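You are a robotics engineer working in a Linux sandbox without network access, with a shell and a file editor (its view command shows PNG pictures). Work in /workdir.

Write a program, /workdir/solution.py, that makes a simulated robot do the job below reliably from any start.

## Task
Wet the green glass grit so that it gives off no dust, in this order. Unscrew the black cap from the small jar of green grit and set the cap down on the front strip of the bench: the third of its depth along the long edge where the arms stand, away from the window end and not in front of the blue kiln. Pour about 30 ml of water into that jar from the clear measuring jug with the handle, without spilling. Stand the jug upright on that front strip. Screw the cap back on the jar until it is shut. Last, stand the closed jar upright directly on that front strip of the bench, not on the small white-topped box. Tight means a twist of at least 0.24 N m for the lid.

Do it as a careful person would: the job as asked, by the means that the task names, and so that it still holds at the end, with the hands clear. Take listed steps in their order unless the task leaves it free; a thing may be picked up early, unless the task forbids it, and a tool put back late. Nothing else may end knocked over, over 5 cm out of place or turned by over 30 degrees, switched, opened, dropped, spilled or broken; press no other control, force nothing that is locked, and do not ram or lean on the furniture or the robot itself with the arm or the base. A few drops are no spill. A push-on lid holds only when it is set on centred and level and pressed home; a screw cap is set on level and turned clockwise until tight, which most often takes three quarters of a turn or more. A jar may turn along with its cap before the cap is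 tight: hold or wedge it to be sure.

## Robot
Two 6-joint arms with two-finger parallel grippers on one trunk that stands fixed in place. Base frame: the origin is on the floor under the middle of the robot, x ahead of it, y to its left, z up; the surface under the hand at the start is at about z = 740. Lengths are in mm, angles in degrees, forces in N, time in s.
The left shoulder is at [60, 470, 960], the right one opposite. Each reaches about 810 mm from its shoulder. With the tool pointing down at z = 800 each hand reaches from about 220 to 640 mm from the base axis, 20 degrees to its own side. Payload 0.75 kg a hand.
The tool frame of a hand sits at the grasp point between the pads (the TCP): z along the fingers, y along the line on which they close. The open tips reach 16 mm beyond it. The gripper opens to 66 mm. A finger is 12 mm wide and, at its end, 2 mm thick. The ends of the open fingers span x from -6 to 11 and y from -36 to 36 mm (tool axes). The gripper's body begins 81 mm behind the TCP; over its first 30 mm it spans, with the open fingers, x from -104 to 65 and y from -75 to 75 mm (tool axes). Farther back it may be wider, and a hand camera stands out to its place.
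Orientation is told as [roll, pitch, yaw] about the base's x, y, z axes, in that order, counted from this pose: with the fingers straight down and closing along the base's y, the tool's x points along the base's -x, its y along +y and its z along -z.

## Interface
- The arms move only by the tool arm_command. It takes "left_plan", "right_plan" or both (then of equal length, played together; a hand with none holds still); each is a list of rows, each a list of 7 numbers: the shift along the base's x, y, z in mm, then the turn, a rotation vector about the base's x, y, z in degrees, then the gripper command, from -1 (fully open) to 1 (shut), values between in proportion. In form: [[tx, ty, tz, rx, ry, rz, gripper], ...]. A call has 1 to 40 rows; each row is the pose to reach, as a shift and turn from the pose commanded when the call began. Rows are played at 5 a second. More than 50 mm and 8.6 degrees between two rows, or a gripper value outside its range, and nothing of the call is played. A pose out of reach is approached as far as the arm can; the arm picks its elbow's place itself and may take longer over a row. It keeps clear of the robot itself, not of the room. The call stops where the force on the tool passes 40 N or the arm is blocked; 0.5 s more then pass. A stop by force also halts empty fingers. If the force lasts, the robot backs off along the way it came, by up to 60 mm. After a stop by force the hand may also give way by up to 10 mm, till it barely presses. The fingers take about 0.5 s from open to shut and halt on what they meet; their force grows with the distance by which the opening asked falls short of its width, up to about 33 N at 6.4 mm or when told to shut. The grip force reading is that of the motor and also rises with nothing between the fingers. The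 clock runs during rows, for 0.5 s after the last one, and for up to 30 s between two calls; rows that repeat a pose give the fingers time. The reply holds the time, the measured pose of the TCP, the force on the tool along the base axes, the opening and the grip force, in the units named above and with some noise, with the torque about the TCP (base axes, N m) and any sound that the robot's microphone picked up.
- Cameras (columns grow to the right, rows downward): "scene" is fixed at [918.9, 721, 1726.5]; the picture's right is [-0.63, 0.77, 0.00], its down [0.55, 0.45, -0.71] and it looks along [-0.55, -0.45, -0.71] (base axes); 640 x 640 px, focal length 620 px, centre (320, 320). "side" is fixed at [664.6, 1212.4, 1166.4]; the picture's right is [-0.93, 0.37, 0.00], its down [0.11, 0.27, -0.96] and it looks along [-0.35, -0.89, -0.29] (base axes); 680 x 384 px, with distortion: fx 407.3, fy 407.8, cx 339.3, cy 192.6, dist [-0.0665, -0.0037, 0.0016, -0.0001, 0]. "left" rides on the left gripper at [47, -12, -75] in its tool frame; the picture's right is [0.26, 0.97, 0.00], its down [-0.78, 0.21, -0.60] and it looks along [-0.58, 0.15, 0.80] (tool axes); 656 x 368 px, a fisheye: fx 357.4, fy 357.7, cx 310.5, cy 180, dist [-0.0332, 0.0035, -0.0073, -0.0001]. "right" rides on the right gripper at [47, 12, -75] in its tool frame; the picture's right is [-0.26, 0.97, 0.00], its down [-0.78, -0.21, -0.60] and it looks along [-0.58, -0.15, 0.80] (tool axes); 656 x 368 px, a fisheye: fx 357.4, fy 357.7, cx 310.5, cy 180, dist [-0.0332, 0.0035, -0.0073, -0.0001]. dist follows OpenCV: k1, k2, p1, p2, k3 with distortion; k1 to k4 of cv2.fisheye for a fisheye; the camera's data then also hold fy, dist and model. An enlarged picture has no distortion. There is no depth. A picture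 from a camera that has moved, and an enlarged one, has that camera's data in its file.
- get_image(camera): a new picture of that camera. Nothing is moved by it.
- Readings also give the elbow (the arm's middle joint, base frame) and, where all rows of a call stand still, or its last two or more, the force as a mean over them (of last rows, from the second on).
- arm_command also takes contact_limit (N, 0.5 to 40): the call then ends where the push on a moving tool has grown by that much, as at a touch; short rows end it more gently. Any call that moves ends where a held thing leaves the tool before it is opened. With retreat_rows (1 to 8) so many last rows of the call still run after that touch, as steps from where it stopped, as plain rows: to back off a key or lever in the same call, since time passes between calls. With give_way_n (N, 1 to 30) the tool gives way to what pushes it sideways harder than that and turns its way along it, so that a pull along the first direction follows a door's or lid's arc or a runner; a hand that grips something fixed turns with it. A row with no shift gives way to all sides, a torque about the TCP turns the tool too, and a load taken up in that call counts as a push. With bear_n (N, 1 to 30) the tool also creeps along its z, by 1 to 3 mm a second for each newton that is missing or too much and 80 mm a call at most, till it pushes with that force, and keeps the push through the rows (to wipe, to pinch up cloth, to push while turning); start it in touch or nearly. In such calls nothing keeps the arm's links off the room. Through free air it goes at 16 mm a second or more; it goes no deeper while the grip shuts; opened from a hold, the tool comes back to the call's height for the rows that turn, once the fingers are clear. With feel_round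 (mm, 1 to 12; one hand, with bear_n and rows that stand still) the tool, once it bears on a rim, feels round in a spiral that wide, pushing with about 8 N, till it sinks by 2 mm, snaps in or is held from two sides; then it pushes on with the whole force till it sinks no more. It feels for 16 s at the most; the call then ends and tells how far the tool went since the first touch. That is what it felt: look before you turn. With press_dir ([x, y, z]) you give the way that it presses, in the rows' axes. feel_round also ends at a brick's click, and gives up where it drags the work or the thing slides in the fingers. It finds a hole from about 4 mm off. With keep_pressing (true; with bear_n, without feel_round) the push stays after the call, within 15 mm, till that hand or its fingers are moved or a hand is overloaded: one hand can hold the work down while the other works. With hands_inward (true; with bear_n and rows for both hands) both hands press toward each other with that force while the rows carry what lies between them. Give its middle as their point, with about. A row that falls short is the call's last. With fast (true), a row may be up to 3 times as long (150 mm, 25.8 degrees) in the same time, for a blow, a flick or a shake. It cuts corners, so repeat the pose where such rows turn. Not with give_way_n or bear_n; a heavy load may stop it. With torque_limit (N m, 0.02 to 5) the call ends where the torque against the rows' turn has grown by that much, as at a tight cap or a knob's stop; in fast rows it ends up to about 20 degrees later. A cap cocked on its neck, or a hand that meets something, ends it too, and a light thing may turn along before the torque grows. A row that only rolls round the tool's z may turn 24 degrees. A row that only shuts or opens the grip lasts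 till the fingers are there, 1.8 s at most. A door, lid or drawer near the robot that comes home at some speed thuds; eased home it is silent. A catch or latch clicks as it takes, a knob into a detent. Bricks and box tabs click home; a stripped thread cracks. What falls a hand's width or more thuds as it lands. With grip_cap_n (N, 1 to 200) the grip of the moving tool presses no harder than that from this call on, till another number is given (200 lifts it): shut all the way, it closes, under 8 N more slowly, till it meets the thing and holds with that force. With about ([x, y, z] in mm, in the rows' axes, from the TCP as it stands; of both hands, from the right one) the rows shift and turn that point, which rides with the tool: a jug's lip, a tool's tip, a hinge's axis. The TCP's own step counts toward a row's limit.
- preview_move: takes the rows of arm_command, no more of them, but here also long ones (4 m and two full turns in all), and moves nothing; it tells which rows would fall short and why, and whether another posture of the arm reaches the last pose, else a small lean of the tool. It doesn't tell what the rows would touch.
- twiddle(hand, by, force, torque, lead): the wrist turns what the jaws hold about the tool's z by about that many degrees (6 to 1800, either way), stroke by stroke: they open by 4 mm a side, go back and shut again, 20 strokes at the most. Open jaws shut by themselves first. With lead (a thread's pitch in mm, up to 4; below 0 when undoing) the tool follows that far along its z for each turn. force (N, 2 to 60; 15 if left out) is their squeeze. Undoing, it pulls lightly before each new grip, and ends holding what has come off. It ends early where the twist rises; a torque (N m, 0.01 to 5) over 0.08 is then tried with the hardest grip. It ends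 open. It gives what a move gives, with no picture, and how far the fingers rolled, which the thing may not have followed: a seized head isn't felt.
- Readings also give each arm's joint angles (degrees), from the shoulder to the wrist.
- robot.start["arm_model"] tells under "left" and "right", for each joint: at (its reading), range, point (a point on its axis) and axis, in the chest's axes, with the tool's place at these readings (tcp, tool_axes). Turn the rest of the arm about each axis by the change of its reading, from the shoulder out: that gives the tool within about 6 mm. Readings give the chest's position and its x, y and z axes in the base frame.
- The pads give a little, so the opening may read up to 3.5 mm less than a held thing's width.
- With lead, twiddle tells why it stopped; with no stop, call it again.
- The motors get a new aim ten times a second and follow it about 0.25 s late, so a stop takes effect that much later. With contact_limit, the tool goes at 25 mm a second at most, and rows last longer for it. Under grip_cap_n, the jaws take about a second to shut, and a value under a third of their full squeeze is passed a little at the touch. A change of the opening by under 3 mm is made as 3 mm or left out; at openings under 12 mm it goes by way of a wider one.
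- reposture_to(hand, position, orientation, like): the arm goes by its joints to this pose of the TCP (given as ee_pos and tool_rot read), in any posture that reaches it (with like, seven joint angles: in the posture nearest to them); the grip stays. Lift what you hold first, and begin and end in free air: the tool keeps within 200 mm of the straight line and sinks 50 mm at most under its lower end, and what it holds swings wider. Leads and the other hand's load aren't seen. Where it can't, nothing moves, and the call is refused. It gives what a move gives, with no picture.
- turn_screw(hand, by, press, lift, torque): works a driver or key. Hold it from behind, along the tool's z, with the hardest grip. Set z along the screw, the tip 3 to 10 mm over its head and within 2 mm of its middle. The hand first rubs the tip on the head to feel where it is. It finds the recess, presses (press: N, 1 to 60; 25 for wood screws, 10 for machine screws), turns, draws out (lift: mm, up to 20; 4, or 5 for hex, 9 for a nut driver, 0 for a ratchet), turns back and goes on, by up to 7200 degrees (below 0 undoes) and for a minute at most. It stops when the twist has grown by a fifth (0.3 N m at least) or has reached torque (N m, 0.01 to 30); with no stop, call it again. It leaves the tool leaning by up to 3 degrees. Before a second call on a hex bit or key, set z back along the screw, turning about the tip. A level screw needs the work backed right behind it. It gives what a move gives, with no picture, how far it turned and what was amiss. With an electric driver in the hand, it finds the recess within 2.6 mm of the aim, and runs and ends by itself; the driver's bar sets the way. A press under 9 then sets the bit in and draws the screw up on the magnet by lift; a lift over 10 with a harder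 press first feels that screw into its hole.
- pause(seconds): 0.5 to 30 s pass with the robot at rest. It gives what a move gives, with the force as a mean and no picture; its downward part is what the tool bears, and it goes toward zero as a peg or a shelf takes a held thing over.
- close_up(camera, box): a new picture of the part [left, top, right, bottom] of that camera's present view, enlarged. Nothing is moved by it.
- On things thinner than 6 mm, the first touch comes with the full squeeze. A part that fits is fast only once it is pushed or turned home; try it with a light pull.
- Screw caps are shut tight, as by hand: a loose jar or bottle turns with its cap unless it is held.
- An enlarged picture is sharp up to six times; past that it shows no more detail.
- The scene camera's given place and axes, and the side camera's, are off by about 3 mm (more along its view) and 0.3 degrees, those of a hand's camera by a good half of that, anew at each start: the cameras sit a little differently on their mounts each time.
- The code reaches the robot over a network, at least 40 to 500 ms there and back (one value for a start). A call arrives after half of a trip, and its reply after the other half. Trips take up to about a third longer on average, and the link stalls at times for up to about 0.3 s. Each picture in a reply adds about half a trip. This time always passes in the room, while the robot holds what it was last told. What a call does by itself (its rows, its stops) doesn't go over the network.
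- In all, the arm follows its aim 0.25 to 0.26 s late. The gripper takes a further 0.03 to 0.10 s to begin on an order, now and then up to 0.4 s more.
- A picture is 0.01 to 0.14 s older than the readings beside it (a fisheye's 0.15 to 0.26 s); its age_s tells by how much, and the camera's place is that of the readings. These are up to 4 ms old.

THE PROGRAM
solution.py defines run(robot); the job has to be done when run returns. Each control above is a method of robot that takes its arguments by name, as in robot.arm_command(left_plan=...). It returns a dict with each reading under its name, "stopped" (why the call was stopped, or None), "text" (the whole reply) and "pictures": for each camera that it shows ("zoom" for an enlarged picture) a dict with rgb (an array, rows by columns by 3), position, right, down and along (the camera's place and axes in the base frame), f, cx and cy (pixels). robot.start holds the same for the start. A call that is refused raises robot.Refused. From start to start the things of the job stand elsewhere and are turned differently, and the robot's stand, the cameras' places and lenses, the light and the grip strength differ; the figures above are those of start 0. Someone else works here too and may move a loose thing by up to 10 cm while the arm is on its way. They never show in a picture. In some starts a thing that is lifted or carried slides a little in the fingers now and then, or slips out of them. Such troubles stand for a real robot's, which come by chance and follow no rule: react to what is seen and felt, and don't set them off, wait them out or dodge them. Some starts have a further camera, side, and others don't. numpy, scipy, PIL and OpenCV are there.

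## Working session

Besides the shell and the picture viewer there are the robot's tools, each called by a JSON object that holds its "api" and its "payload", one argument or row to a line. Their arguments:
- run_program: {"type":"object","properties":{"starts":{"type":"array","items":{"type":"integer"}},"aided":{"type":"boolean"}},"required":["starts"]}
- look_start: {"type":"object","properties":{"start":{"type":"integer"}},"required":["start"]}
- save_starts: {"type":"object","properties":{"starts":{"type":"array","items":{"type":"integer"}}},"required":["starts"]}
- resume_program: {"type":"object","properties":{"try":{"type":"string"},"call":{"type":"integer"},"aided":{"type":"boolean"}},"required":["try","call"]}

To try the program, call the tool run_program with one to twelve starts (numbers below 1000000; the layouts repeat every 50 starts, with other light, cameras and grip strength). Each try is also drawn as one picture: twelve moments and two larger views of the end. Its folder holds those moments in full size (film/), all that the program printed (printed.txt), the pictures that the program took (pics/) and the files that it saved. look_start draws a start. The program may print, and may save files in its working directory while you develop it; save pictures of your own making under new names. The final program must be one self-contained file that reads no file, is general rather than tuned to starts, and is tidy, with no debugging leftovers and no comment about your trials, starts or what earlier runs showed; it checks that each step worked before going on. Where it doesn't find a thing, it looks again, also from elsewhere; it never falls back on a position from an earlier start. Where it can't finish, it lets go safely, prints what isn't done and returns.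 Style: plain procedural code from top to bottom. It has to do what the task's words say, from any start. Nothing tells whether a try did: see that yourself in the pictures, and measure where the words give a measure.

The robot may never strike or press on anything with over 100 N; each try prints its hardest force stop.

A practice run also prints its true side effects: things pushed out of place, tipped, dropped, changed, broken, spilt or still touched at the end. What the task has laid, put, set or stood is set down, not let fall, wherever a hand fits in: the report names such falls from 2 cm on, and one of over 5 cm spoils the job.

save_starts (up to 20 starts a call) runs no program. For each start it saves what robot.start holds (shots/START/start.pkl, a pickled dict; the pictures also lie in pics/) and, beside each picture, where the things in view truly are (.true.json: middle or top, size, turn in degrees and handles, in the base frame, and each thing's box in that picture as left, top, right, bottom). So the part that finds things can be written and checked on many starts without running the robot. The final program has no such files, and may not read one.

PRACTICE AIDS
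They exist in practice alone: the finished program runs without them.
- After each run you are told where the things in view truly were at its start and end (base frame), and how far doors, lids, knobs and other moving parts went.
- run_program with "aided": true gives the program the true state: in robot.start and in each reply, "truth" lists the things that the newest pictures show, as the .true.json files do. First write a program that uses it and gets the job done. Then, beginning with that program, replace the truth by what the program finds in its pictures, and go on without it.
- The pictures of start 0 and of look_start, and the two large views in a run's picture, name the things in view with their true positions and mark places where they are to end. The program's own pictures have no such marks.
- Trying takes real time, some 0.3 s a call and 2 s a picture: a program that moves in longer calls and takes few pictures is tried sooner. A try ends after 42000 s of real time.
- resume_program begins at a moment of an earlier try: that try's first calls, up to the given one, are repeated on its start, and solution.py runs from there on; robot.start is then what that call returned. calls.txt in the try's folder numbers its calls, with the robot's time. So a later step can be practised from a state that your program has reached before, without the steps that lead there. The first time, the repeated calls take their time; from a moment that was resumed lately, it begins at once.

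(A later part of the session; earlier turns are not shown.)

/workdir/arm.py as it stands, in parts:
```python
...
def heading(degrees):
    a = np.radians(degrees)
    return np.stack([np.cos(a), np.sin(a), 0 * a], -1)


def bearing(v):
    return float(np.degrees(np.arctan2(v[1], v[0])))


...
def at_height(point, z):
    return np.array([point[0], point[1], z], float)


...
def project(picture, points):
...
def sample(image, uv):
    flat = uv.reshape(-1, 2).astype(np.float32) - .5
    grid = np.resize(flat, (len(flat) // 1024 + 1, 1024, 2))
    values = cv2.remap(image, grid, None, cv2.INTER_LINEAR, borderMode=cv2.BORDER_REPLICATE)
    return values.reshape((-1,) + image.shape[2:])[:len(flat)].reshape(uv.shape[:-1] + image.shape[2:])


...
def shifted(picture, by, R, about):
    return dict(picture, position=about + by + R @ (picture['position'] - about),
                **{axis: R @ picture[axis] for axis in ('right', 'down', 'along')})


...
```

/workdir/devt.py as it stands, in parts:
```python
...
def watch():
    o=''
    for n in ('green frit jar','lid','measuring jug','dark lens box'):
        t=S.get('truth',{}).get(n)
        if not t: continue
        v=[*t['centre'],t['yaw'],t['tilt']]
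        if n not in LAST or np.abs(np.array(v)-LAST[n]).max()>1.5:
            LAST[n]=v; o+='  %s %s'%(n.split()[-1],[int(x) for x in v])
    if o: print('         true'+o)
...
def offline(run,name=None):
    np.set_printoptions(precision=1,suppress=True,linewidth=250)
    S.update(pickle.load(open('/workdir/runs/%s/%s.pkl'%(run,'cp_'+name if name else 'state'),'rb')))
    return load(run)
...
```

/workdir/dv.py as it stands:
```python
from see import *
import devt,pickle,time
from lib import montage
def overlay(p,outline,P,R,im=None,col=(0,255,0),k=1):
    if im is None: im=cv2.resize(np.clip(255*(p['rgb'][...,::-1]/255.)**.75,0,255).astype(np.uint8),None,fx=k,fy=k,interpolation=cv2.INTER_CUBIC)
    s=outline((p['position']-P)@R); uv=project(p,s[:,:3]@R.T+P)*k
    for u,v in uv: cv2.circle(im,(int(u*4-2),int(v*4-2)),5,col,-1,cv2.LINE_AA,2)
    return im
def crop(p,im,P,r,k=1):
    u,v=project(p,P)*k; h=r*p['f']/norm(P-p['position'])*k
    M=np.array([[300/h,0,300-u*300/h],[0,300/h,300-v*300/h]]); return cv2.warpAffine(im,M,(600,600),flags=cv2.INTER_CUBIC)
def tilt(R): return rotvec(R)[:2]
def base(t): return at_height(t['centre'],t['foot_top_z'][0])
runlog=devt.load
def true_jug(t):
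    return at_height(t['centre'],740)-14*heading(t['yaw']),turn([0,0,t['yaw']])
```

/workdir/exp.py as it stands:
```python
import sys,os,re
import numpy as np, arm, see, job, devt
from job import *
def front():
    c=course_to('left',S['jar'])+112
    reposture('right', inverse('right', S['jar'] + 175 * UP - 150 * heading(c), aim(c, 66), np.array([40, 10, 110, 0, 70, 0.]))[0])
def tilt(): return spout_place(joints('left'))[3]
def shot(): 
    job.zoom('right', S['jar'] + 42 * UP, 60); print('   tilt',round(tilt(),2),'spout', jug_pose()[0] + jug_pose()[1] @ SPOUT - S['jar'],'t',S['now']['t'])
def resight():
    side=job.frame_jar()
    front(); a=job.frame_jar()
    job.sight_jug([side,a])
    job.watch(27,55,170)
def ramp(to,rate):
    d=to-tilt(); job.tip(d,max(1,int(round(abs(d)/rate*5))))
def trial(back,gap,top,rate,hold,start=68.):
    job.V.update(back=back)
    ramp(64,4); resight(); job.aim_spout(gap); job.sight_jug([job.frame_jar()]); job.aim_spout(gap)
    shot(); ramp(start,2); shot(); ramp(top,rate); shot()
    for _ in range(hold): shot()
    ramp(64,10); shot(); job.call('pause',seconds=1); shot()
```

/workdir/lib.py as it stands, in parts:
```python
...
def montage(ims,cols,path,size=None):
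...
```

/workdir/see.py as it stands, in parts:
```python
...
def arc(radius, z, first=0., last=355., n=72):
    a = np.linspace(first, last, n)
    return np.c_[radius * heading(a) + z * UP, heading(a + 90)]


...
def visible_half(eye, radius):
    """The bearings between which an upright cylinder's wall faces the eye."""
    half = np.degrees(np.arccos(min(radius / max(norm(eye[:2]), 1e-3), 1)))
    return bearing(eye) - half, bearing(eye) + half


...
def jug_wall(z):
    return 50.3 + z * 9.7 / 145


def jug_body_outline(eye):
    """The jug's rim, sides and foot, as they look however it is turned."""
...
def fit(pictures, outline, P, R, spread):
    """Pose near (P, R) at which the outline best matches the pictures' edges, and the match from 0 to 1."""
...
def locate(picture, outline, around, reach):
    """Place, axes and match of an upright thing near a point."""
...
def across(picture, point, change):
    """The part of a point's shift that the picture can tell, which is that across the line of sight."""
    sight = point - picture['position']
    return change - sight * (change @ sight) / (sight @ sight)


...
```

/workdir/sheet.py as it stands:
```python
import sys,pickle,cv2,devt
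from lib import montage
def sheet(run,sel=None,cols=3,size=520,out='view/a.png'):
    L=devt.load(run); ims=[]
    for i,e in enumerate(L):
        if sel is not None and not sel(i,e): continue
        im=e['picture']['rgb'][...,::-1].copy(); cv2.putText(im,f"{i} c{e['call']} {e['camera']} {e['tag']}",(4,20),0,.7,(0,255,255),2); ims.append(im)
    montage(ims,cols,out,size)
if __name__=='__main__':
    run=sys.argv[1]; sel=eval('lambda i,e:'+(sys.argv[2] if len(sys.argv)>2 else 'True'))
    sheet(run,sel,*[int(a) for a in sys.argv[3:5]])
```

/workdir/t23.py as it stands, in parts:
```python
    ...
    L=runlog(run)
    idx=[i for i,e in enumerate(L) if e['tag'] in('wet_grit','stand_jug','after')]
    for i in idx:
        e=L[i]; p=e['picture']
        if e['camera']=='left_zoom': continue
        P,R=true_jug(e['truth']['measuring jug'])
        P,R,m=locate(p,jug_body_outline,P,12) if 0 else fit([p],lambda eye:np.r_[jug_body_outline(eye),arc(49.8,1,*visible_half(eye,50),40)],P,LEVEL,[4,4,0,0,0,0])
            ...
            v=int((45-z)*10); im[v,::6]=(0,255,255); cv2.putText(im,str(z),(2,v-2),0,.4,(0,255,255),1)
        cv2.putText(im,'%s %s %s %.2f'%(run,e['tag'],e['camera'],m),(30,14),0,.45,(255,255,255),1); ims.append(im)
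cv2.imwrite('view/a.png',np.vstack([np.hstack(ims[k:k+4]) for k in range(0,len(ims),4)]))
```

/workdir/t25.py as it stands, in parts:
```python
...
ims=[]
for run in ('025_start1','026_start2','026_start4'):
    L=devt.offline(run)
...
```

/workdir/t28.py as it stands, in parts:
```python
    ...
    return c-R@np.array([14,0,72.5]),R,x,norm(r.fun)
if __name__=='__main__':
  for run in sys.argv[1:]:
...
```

```bash
cd /workdir && cat runs/028_start6/out.txt | cut -c1-170 | sed 's/ F \[.*//' && python sheet.py 028_start6 True 4 480
```

```text
 98 162.9 l tip<ramp               [ 458.8  -51.2 1007.7] q [ 61.5  35.2  86.6  44.6 -39.5 -97.1]
         true  jar [380, -151, 842, -90, 0]  lid [395, -315, 746, -112, 0]  jug [449, -61, 925, 55, 62]  box [380, -150, 773, -90, 0]
   frame [ 0.  -2.7  1. ] [-1.  -0.3  0.5] 0.65
100 165.7 r reposture<front        [ 282.1 -264.8  973.4] q [ 42.2 -21.  131.3   2.7  46.5 -11.5]
   frame [ 1.2 -0.3 -0.2] [ 0.9 -0.6  0.2] 0.79
   jug [-0.5 -1.8  1.6] [-1.9  1.7  0.1] 0.4 [0.47, 0.32]
102 169.3 r reposture<watch        [ 447.8 -305.4  856. ] q [   1.8   39.7   92.9   52.7   86.  -138.5]
   spout miss [ 5.1  3.3 -1.3]
103 170.8 l aim_spout<trial        [ 461.9  -48.3 1006. ] q [ 61.2  35.2  86.7  45.2 -39.3 -98.1]
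         true  jug [452, -58, 924, 54, 62]
   spout miss [ 1.4 -0.1  0.9]
104 172.2 l aim_spout<trial        [ 463.5  -47.  1005.3] q [ 61.   35.2  86.7  45.5 -39.2 -98.5]
         true  jug [453, -56, 923, 54, 62]
   spout miss [-0.3 -1.9  1.9]
105 173.6 l aim_spout<trial        [ 462.7  -47.6 1005.4] q [ 61.1  35.2  86.7  45.6 -39.2 -98.5]
   spout miss [ 0.8 -1.2  1.7]
106 175.1 l aim_spout<trial        [ 462.4  -47.9 1005.7] q [ 61.2  35.2  86.6  45.9 -39.4 -98.9]
   spout miss [ 0.5 -0.7  1.5]
107 176.5 l aim_spout<trial        [ 461.   -48.6 1007. ] q [ 61.4  35.2  86.6  45.8 -39.8 -98.8]
         true  jug [451, -58, 925, 55, 62]
   frame [ 0.1 -2.7  0.9] [-0.8 -0.2  0.5] 0.66
   jug [-1.2  1.1  1.7] [-0.1  0.7 -0.9] 0.48 [0.48]
   spout miss [ 2.   1.  -1.4]
109 178.7 l aim_spout<trial        [ 462.   -47.4 1006.1] q [ 61.4  35.2  86.5  46.6 -39.7 -99.4]
   spout miss [ 1.  -0.3 -0.4]
   tilt 61.82 spout [16.6 20.8 76.4] t 178.7
111 182.5 l tip<ramp               [ 454.5  -60.1 1018.1] q [ 61.3  35.2  86.4  38.1 -39.7 -98.9]
         true  jug [453, -64, 935, 57, 68]
   tilt 68.09 spout [16.7 19.5 78. ] t 182.5
113 185.6 l tip<ramp               [ 446.9  -69.7 1026.1] q [ 61.3  35.2  86.4  31.8 -39.6 -99.3]
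         true  jug [452, -70, 943, 62, 74]
   tilt 73.64 spout [17.3 20.2 77.8] t 185.6
   tilt 73.64 spout [17.3 20.2 77.8] t 185.6
116 187.5 l tip<ramp               [ 459.8  -52.5 1012. ] q [ 61.3  35.2  86.4  43.  -39.7 -99.3]
         true  jug [453, -60, 929, 56, 65]
   tilt 64.54 spout [17.7 20.4 77.7] t 187.5
118 189.3 r trial<<lambda>         [ 449.4 -305.7  855.9] q [   1.7   40.    92.4   52.9   86.2 -138.6]
   tilt 64.09 spout [17.9 19.9 78.4] t 189.3
```

View /workdir/view/a.png

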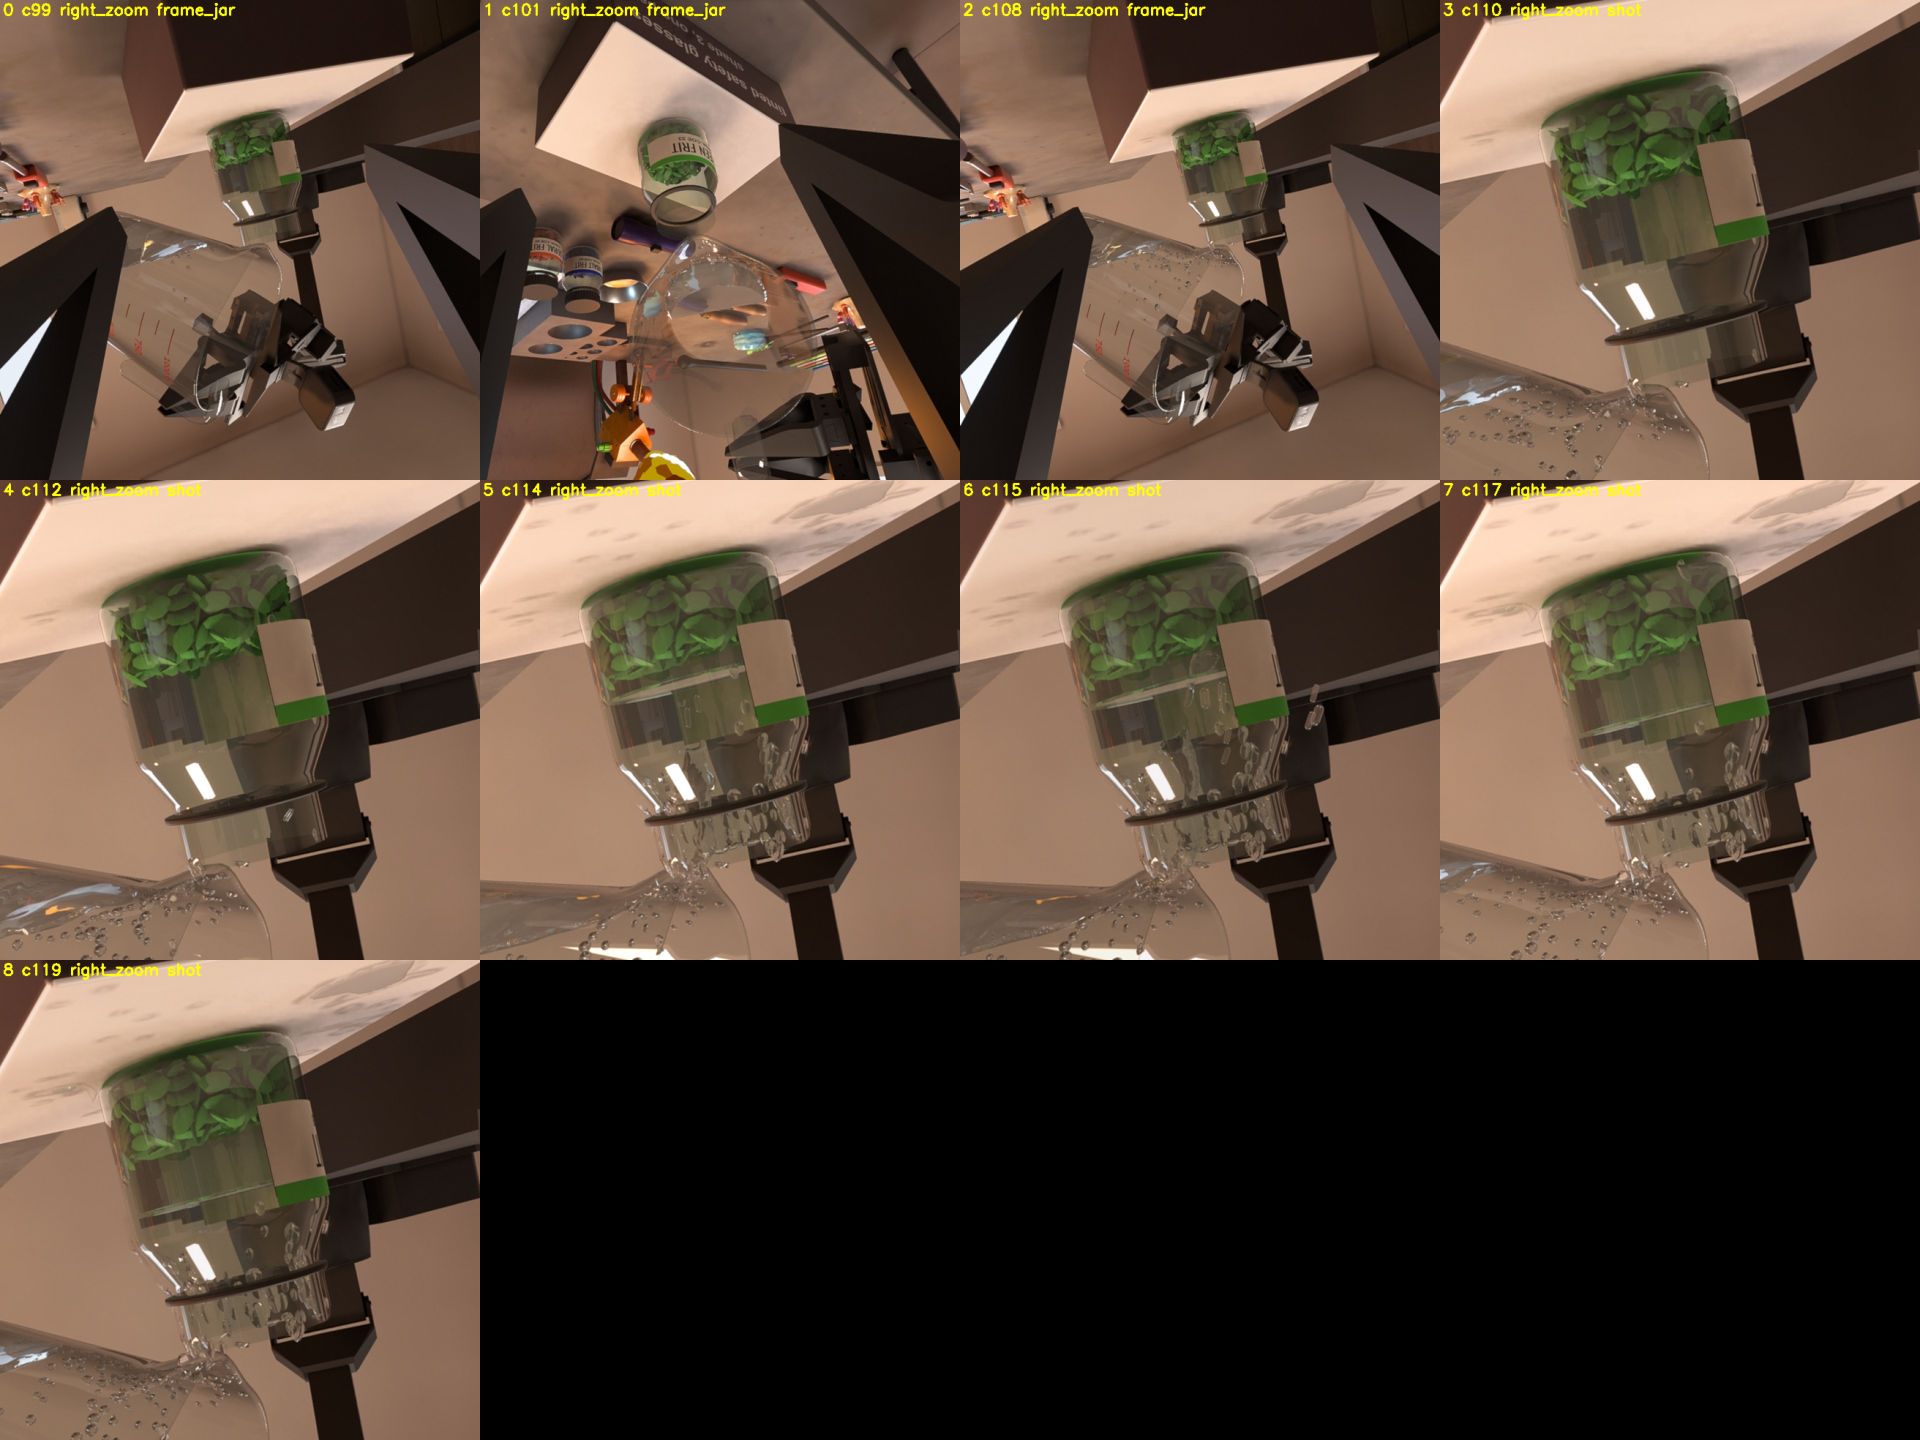

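```bash
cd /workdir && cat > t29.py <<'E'
from dv import *
import sys
def unroll(e,k=8):
    p=e['picture']
    P,R=true_jug(e['truth']['measuring jug'])
    P,R,m=fit([p],lambda eye:np.r_[jug_body_outline(eye),arc(49.8,1,*visible_half(eye,50),40)],P,LEVEL,[4,4,0,0,0,0])
    zs=np.linspace(35,-5,40*k); an=np.linspace(-75,75,450)
    g=P+(jug_wall(zs)-2.4)[:,None,None]*heading(bearing(p['position']-P)+an)+zs[:,None,None]*UP
    im=sample(p['rgb'],project(p,g))[...,::-1].astype(float); im=np.ascontiguousarray(np.clip(128+2.5*(im-im.mean((0,1))),0,255).astype(np.uint8))
    for z in range(0,35,5):
        v=int((35-z)*k); im[v,::6]=(0,255,255); cv2.putText(im,str(z),(2,v-2),0,.4,(0,255,255),1)
    return im,m
rows=[]
for run in sys.argv[1:]:
    L=runlog(run); ims=[]
    a=[e for e in L if e['tag']=='wet_grit' and e['camera']!='left_zoom'][-2:]; b=[e for e in L if e['tag']=='after'][-2:]
    for e in (a[0],b[0],a[1],b[1]):
        im,m=unroll(e); cv2.putText(im,'%s %s %s %.2f'%(run,e['tag'],e['camera'],m),(30,14),0,.45,(255,255,255),1); ims.append(im)
    rows.append(np.hstack(ims))
cv2.imwrite('view/a.png',np.vstack(rows))
E
python t29.py 027_start3 027_start5 027_start6 027_start8; for s in 3 5 6 8 9; do grep level runs/027_start$s/out.txt | tail -1; done
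```

```text
   tilt 71.96 spout [ 8.7 12.8 75.4] level 20.8 0.9 t 226.8
   tilt 70.13 spout [11.2 16.7 76.2] level 24.2 0.9 t 212.5
   tilt 69.72 spout [12.7 19.9 74.8] level 22.2 0.84 t 191.0
   tilt 70.84 spout [ 4.7 13.4 77.3] level 24.0 0.86 t 259.7
   tilt 71.15 spout [13.4 15.9 74.8] level 23.2 0.91 t 337.1
```

View /workdir/view/a.png

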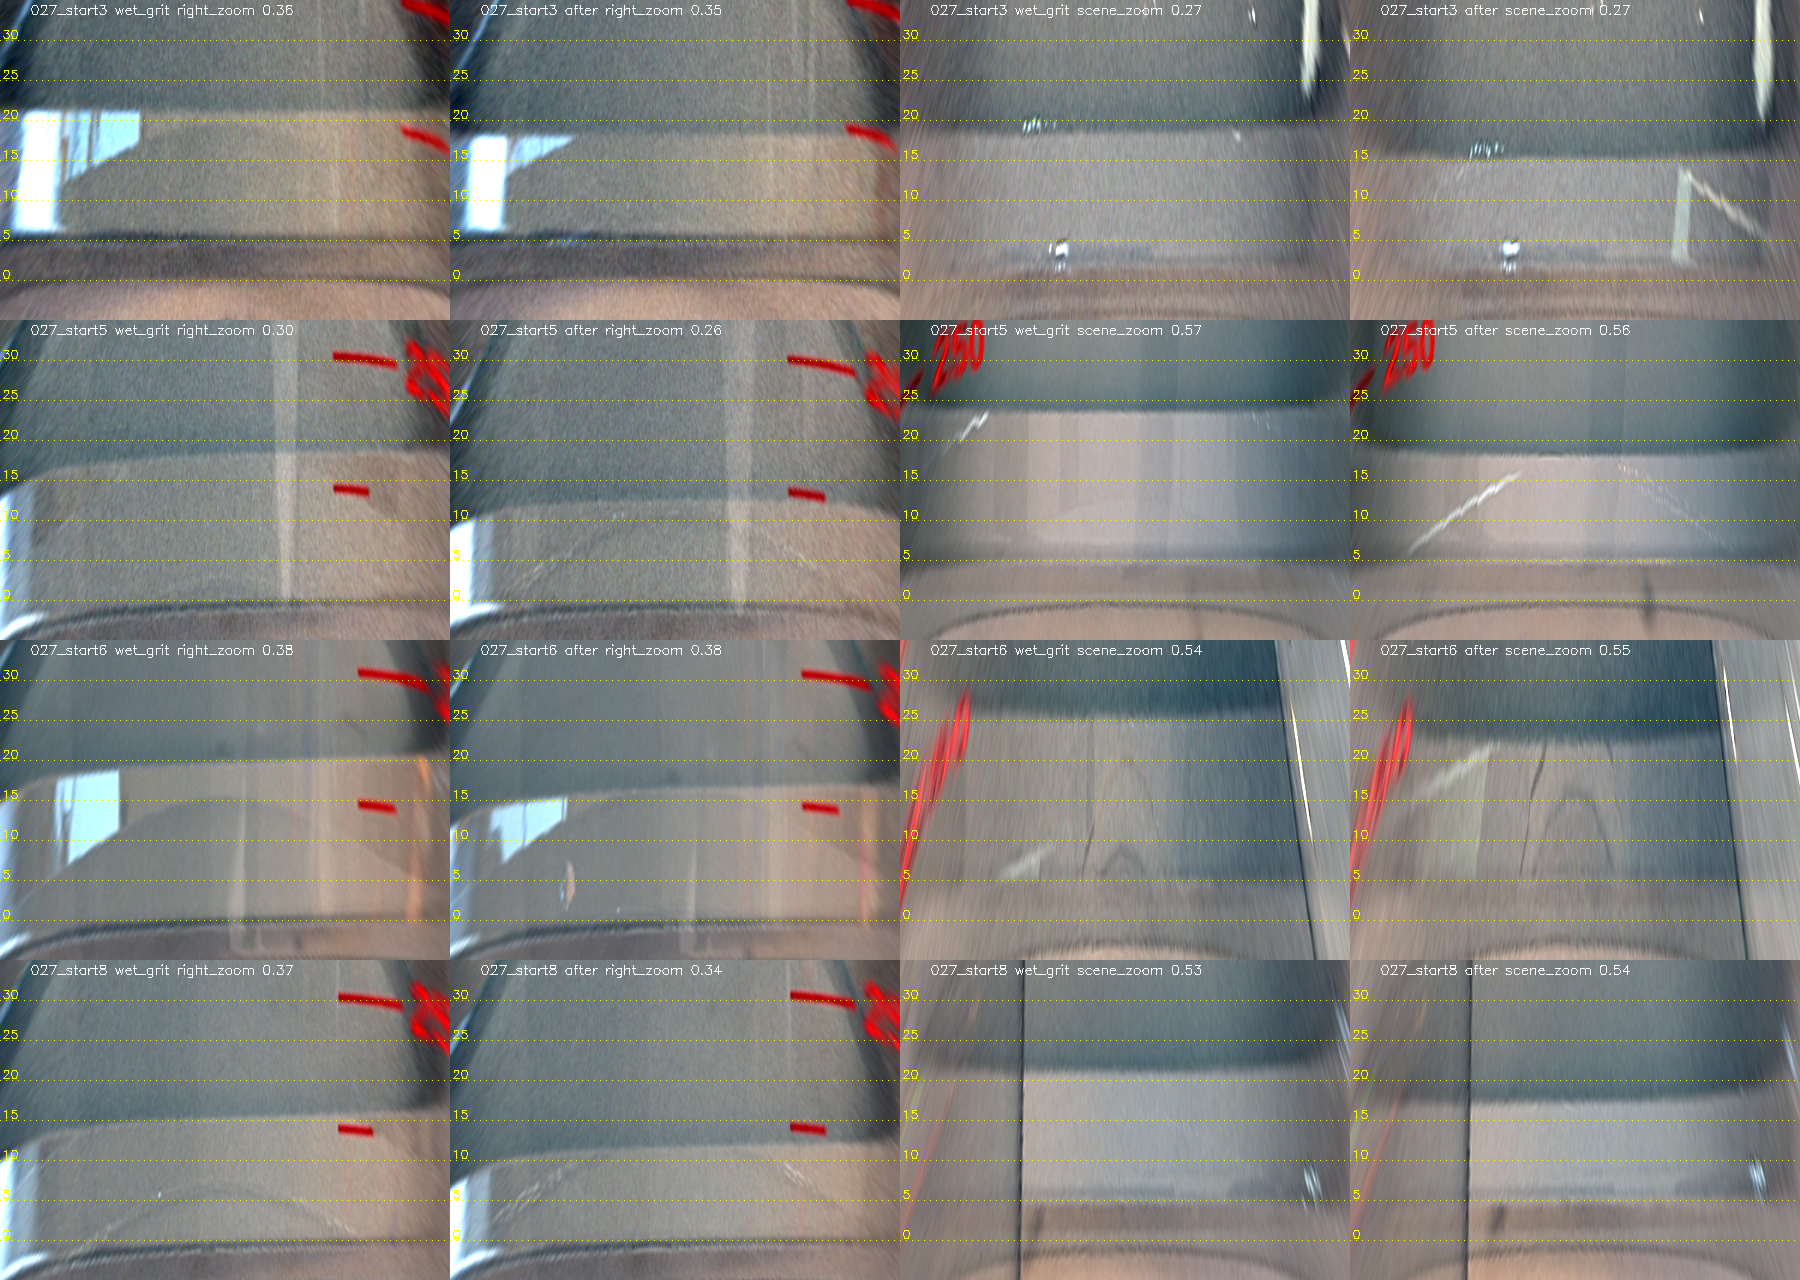

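```bash
cd /workdir && cat > t30.py <<'E'
from dv import *
import sys
ZS=np.arange(0,48,.125)
def unroll(p,foot,zs=ZS,an=np.arange(-60,60,.4)):
    points = foot + 23.5 * heading(bearing(p['position'] - foot) + an) + zs[:, None, None] * UP
    return sample(p['rgb'].astype(np.float32), project(p, points))
def series(run,ref=None):
    L=runlog(run); devt.offline(ref or run,'brought')
    E=[e for e in L if e['tag'] in('pour','gauge','shot')]
    p=E[0]['picture']
    foot = fit([p], open_jar_outline, S['jar'], LEVEL, [1.5, 1.5, 1.5, 0, 0, 0])[0]
    foot = S['jar'] + across(p, foot, foot - S['jar'])
    return E,foot
def show(u,t):
    im=np.ascontiguousarray(np.clip(255*(u[::-1,:,::-1]/255)**.7,0,255).astype(np.uint8))
    for z in range(5,48,5):
        v=int((48-z)*8); im[v,::8]=(0,255,255); cv2.putText(im,str(z),(2,v-2),0,.4,(0,255,255),1)
    cv2.putText(im,t,(30,14),0,.45,(0,255,255),1); return im
if __name__=='__main__':
    ims=[]
    for run,ref in [('026_start2',0),('026_start4',0),('027_start3',0),('027_start5',0),('027_start6',0),('027_start8',0),('027_start9',0),('028_start6','027_start6')]:
        E,foot=series(run,ref)
        a,b=unroll(E[0]['picture'],foot),unroll(E[-1]['picture'],foot)
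        d=np.clip(110+300*(np.log(cv2.GaussianBlur(b,(0,0),1.5)+8)-np.log(cv2.GaussianBlur(a,(0,0),1.5)+8)),0,255)
        ims.append(np.vstack([show(a,run),show(b,'after'),show(d,'diff')]))
    cv2.imwrite('view/a.png',cv2.resize(np.hstack(ims),None,fx=.82,fy=1))
E
python t30.py
```

```text
(no output)
```

View /workdir/view/a.png

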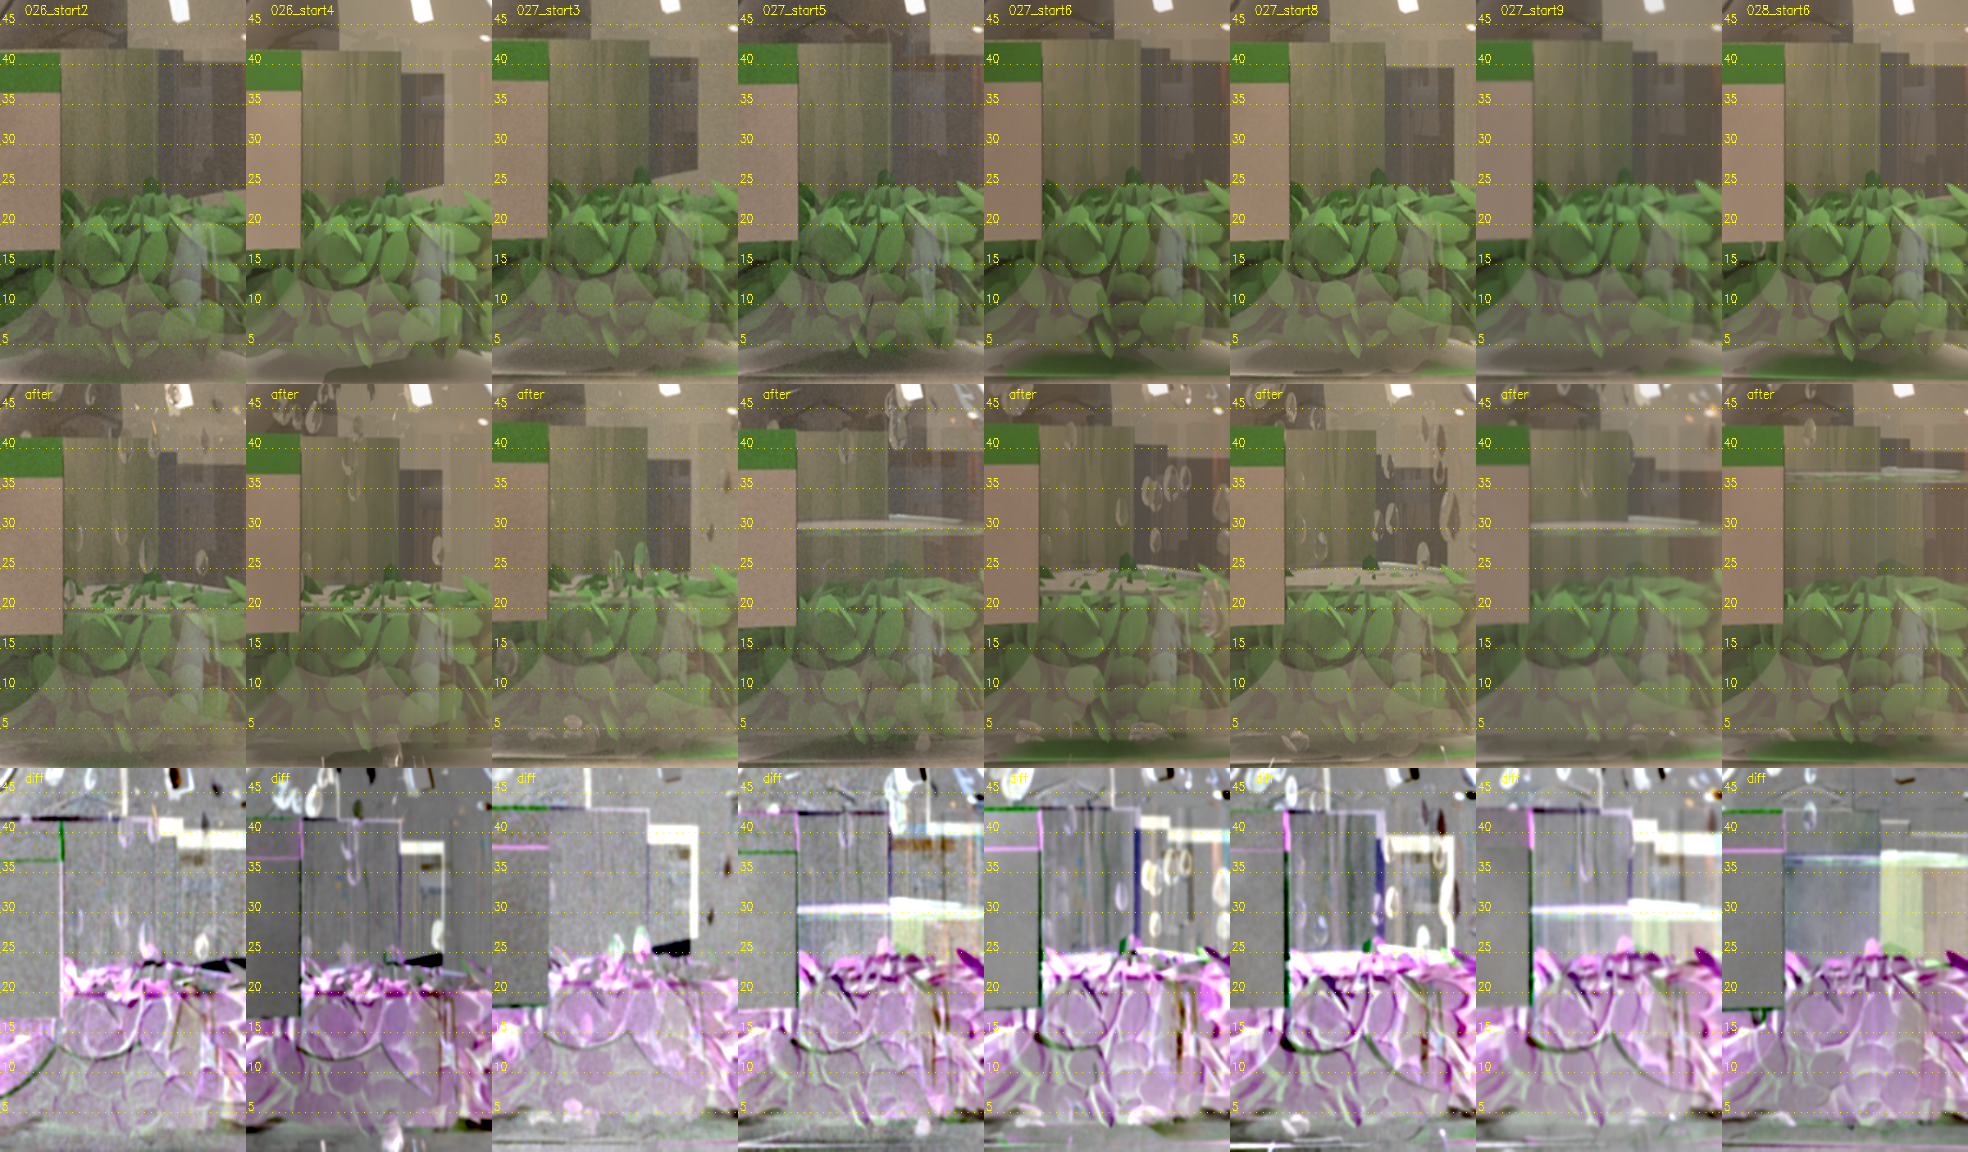

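```bash
cd /workdir && cat > t31.py <<'E'
from dv import *
import sys
run=sys.argv[1]; L=runlog(run); E=[e for e in L if e['tag'] in('pour','gauge','shot')]
a,b,s=(int(x) for x in sys.argv[2].split(':'))
ims=[]
for e in E[a:b or None:s]:
    im=np.ascontiguousarray(np.clip(255*(e['picture']['rgb'][::-1,::-1,::-1]/255.)**.8,0,255).astype(np.uint8)); t=e['truth']['measuring jug']['tilt']
    cv2.putText(im,'c%d t%.1f tilt %d'%(e['call'],e['now']['t'],t),(4,24),0,.9,(0,255,255),2); ims.append(im)
montage(ims,5,'view/a.png',390)
E
python t31.py 027_start6 0:20:1
```

```text
(no output)
```

View /workdir/view/a.png

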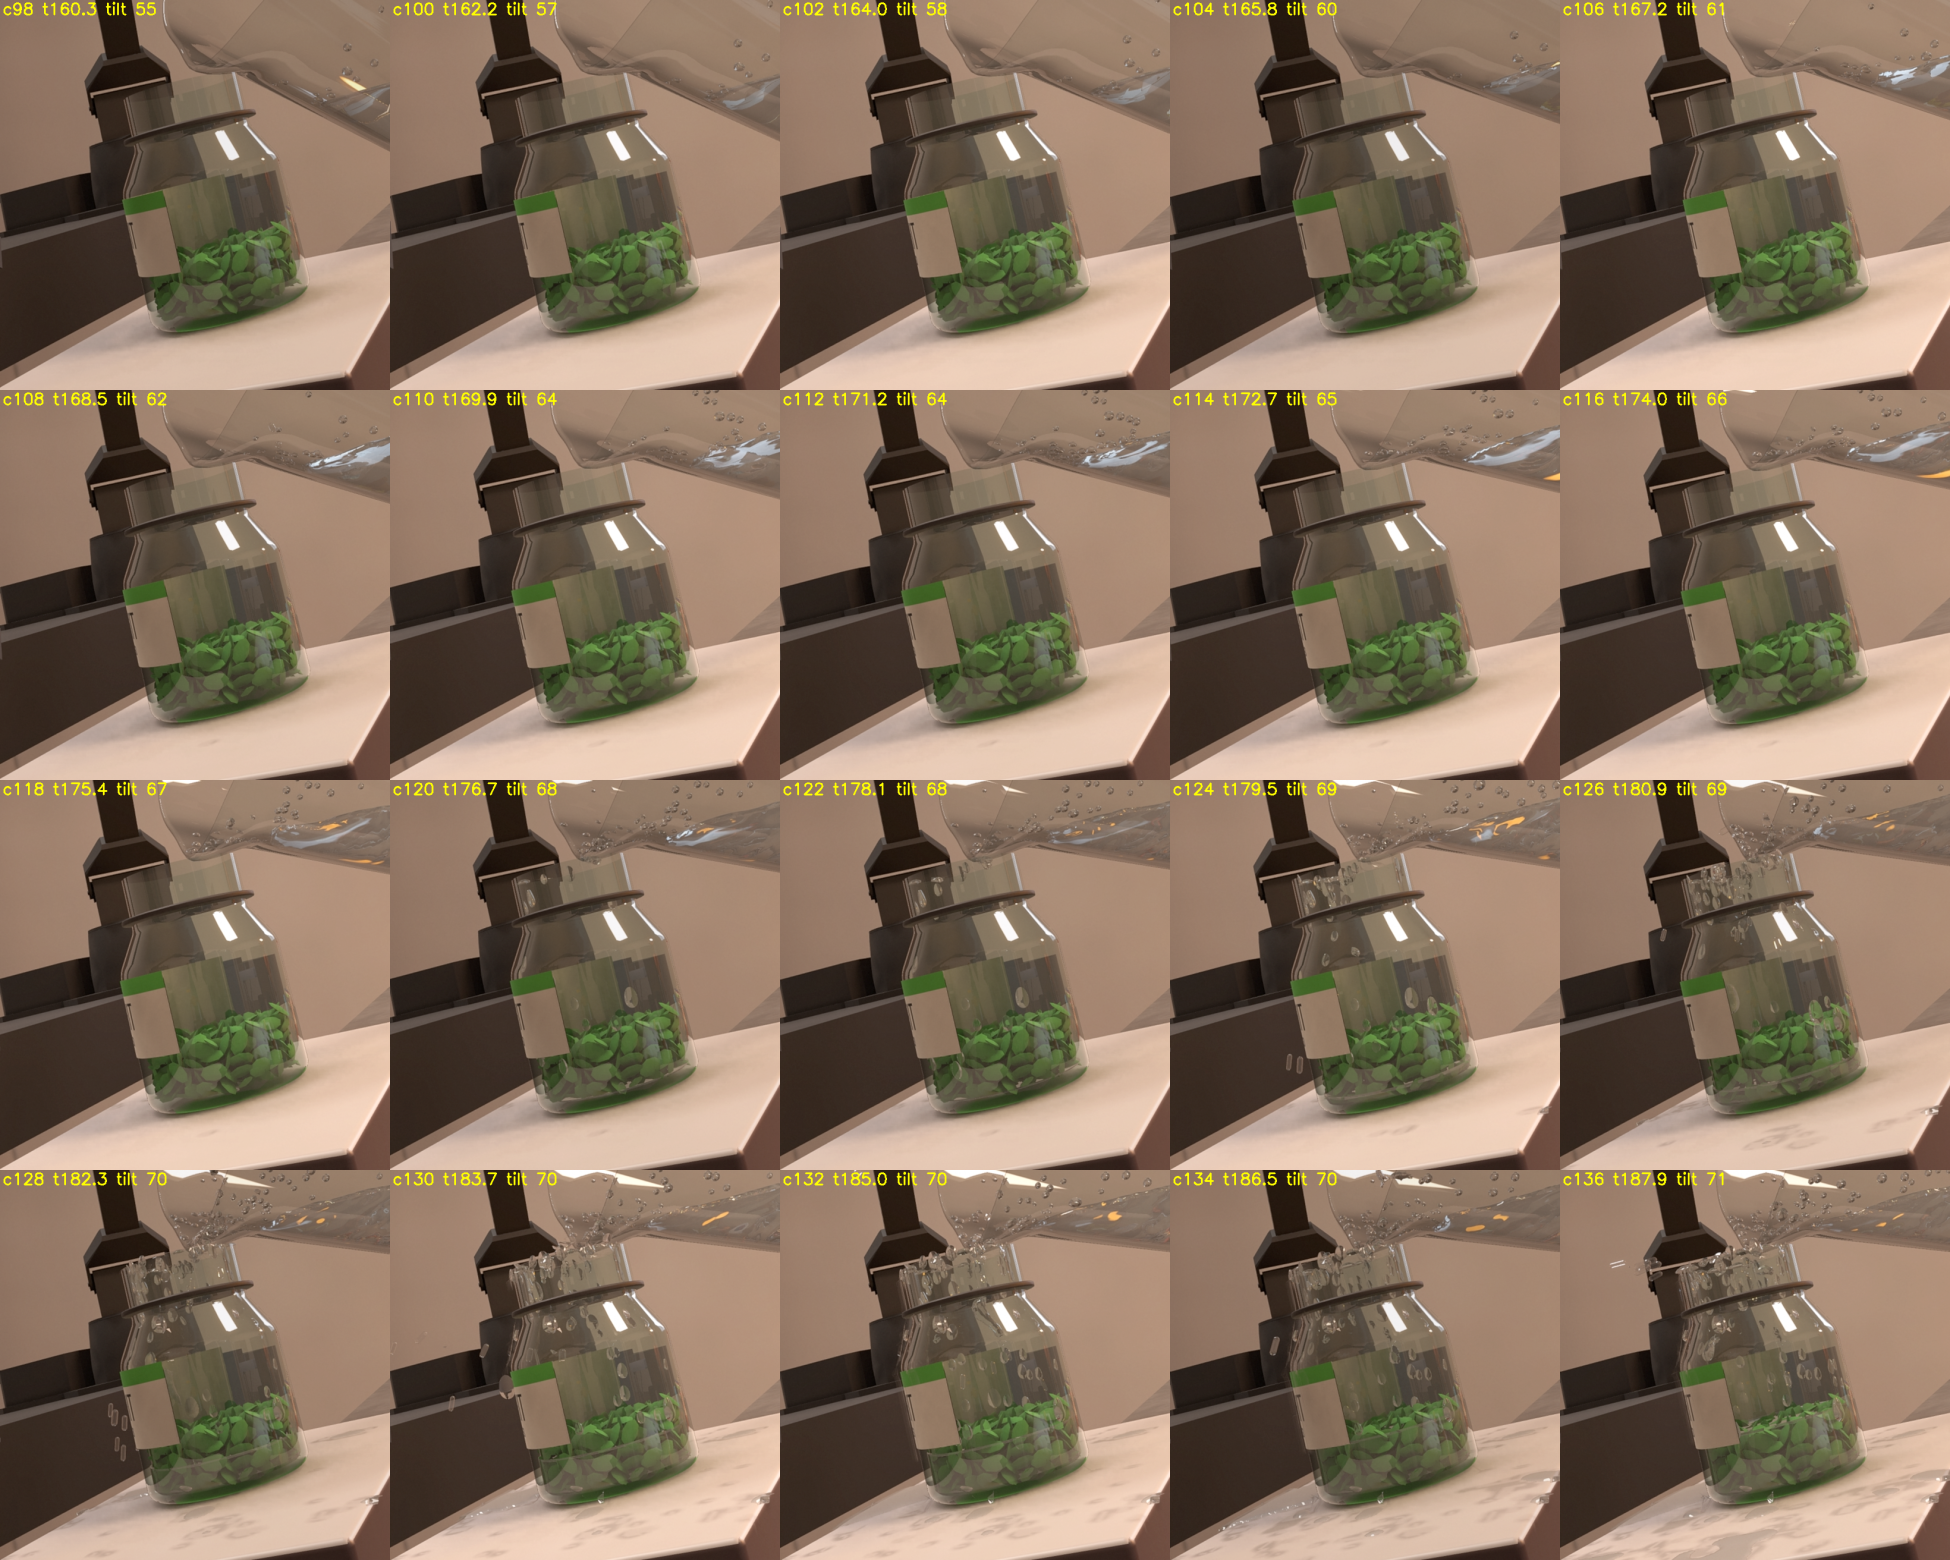

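```bash
cd /workdir && cat > t32.py <<'E'
from dv import *
import sys
def top(e):
    p=e['picture']; c=at_height(e['truth']['dark lens box']['centre'],BOX_TOP)
    g=c+np.stack(np.meshgrid(np.arange(-70,70,.35),np.arange(100,-100,-.35),[0.]),-1)[:,:,0]
    im=sample(p['rgb'],project(p,g))[...,::-1].astype(float); m=np.percentile(im[100:-100,60:-60],70,axis=(0,1))
    return np.ascontiguousarray(np.clip(200+700*(im/m-1),0,255).astype(np.uint8))
if __name__=='__main__':
    ims=[]
    for run in sys.argv[1:]:
        L=runlog(run); e=[e for e in L if e['tag'] in('after','stains')][0]
        im=top(e); cv2.putText(im,run,(4,16),0,.6,(0,0,255),2); ims.append(im)
    ims+=[0*ims[0]]*(-len(ims)%5)
    cv2.imwrite('view/a.png',np.vstack([np.hstack(ims[k:k+5]) for k in range(0,len(ims),5)]))
E
python t32.py 027_start3 027_start5 027_start6 027_start8 027_start9
```

```text
(no output)
```

View /workdir/view/a.png

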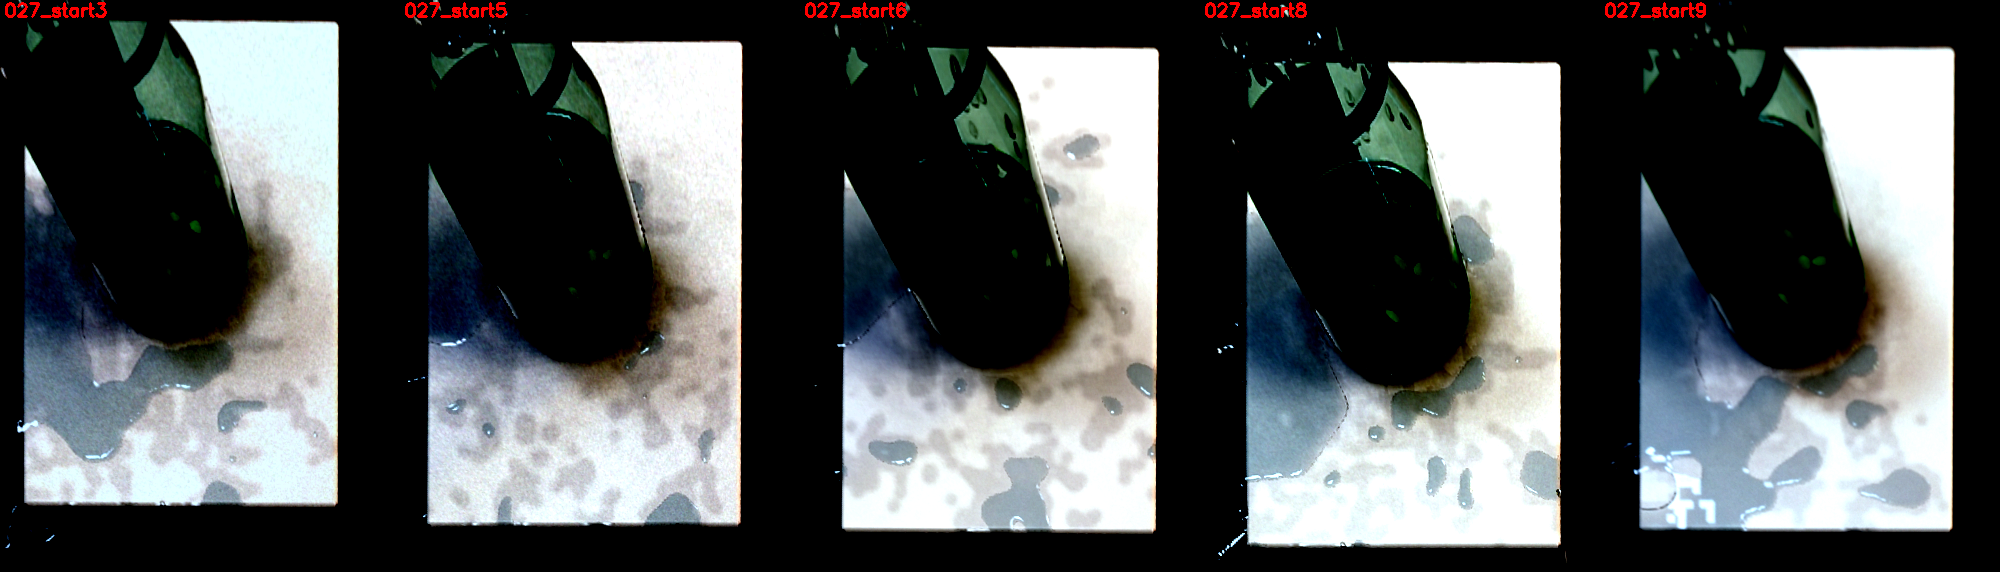

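```bash
cd /workdir && cat > t33.py <<'E'
from dv import *
import job
L=devt.offline('028_start6')
ims=[]
for e in L[:3]:
    p=e['picture']; jar,_,m=locate(p,open_jar_outline,S['jar'],12); p=shifted(p,across(p,jar,S['jar']-jar),LEVEL,jar)
    (P,R),(h,r)=e['poses']['left'],S['hang']; foot,J=P+R@h,R@r
    im=overlay(p,jug_outline,foot,J,k=1); overlay(p,open_jar_outline,S['jar'],LEVEL,im,(255,0,0))
    print(p['rgb'].shape, 'axis bearing',bearing(-J[:,2]),'x bearing',bearing(J[:,0]), 'y dip',np.degrees(np.arcsin(J[2,1])))
    ims.append(np.ascontiguousarray(im[::-1,::-1]))
montage(ims[:2],2,'view/a.png',960)
E
python t33.py
```

```text
(656, 656, 3) axis bearing 49.99879837606833 x bearing 53.92142512299171 y dip -1.6607740027442355
(656, 656, 3) axis bearing 50.00636071799196 x bearing 53.90687308327902 y dip -1.647787028443153
(656, 656, 3) axis bearing 51.07370290362641 x bearing 54.117433064183395 y dip -1.2686963902385768
```

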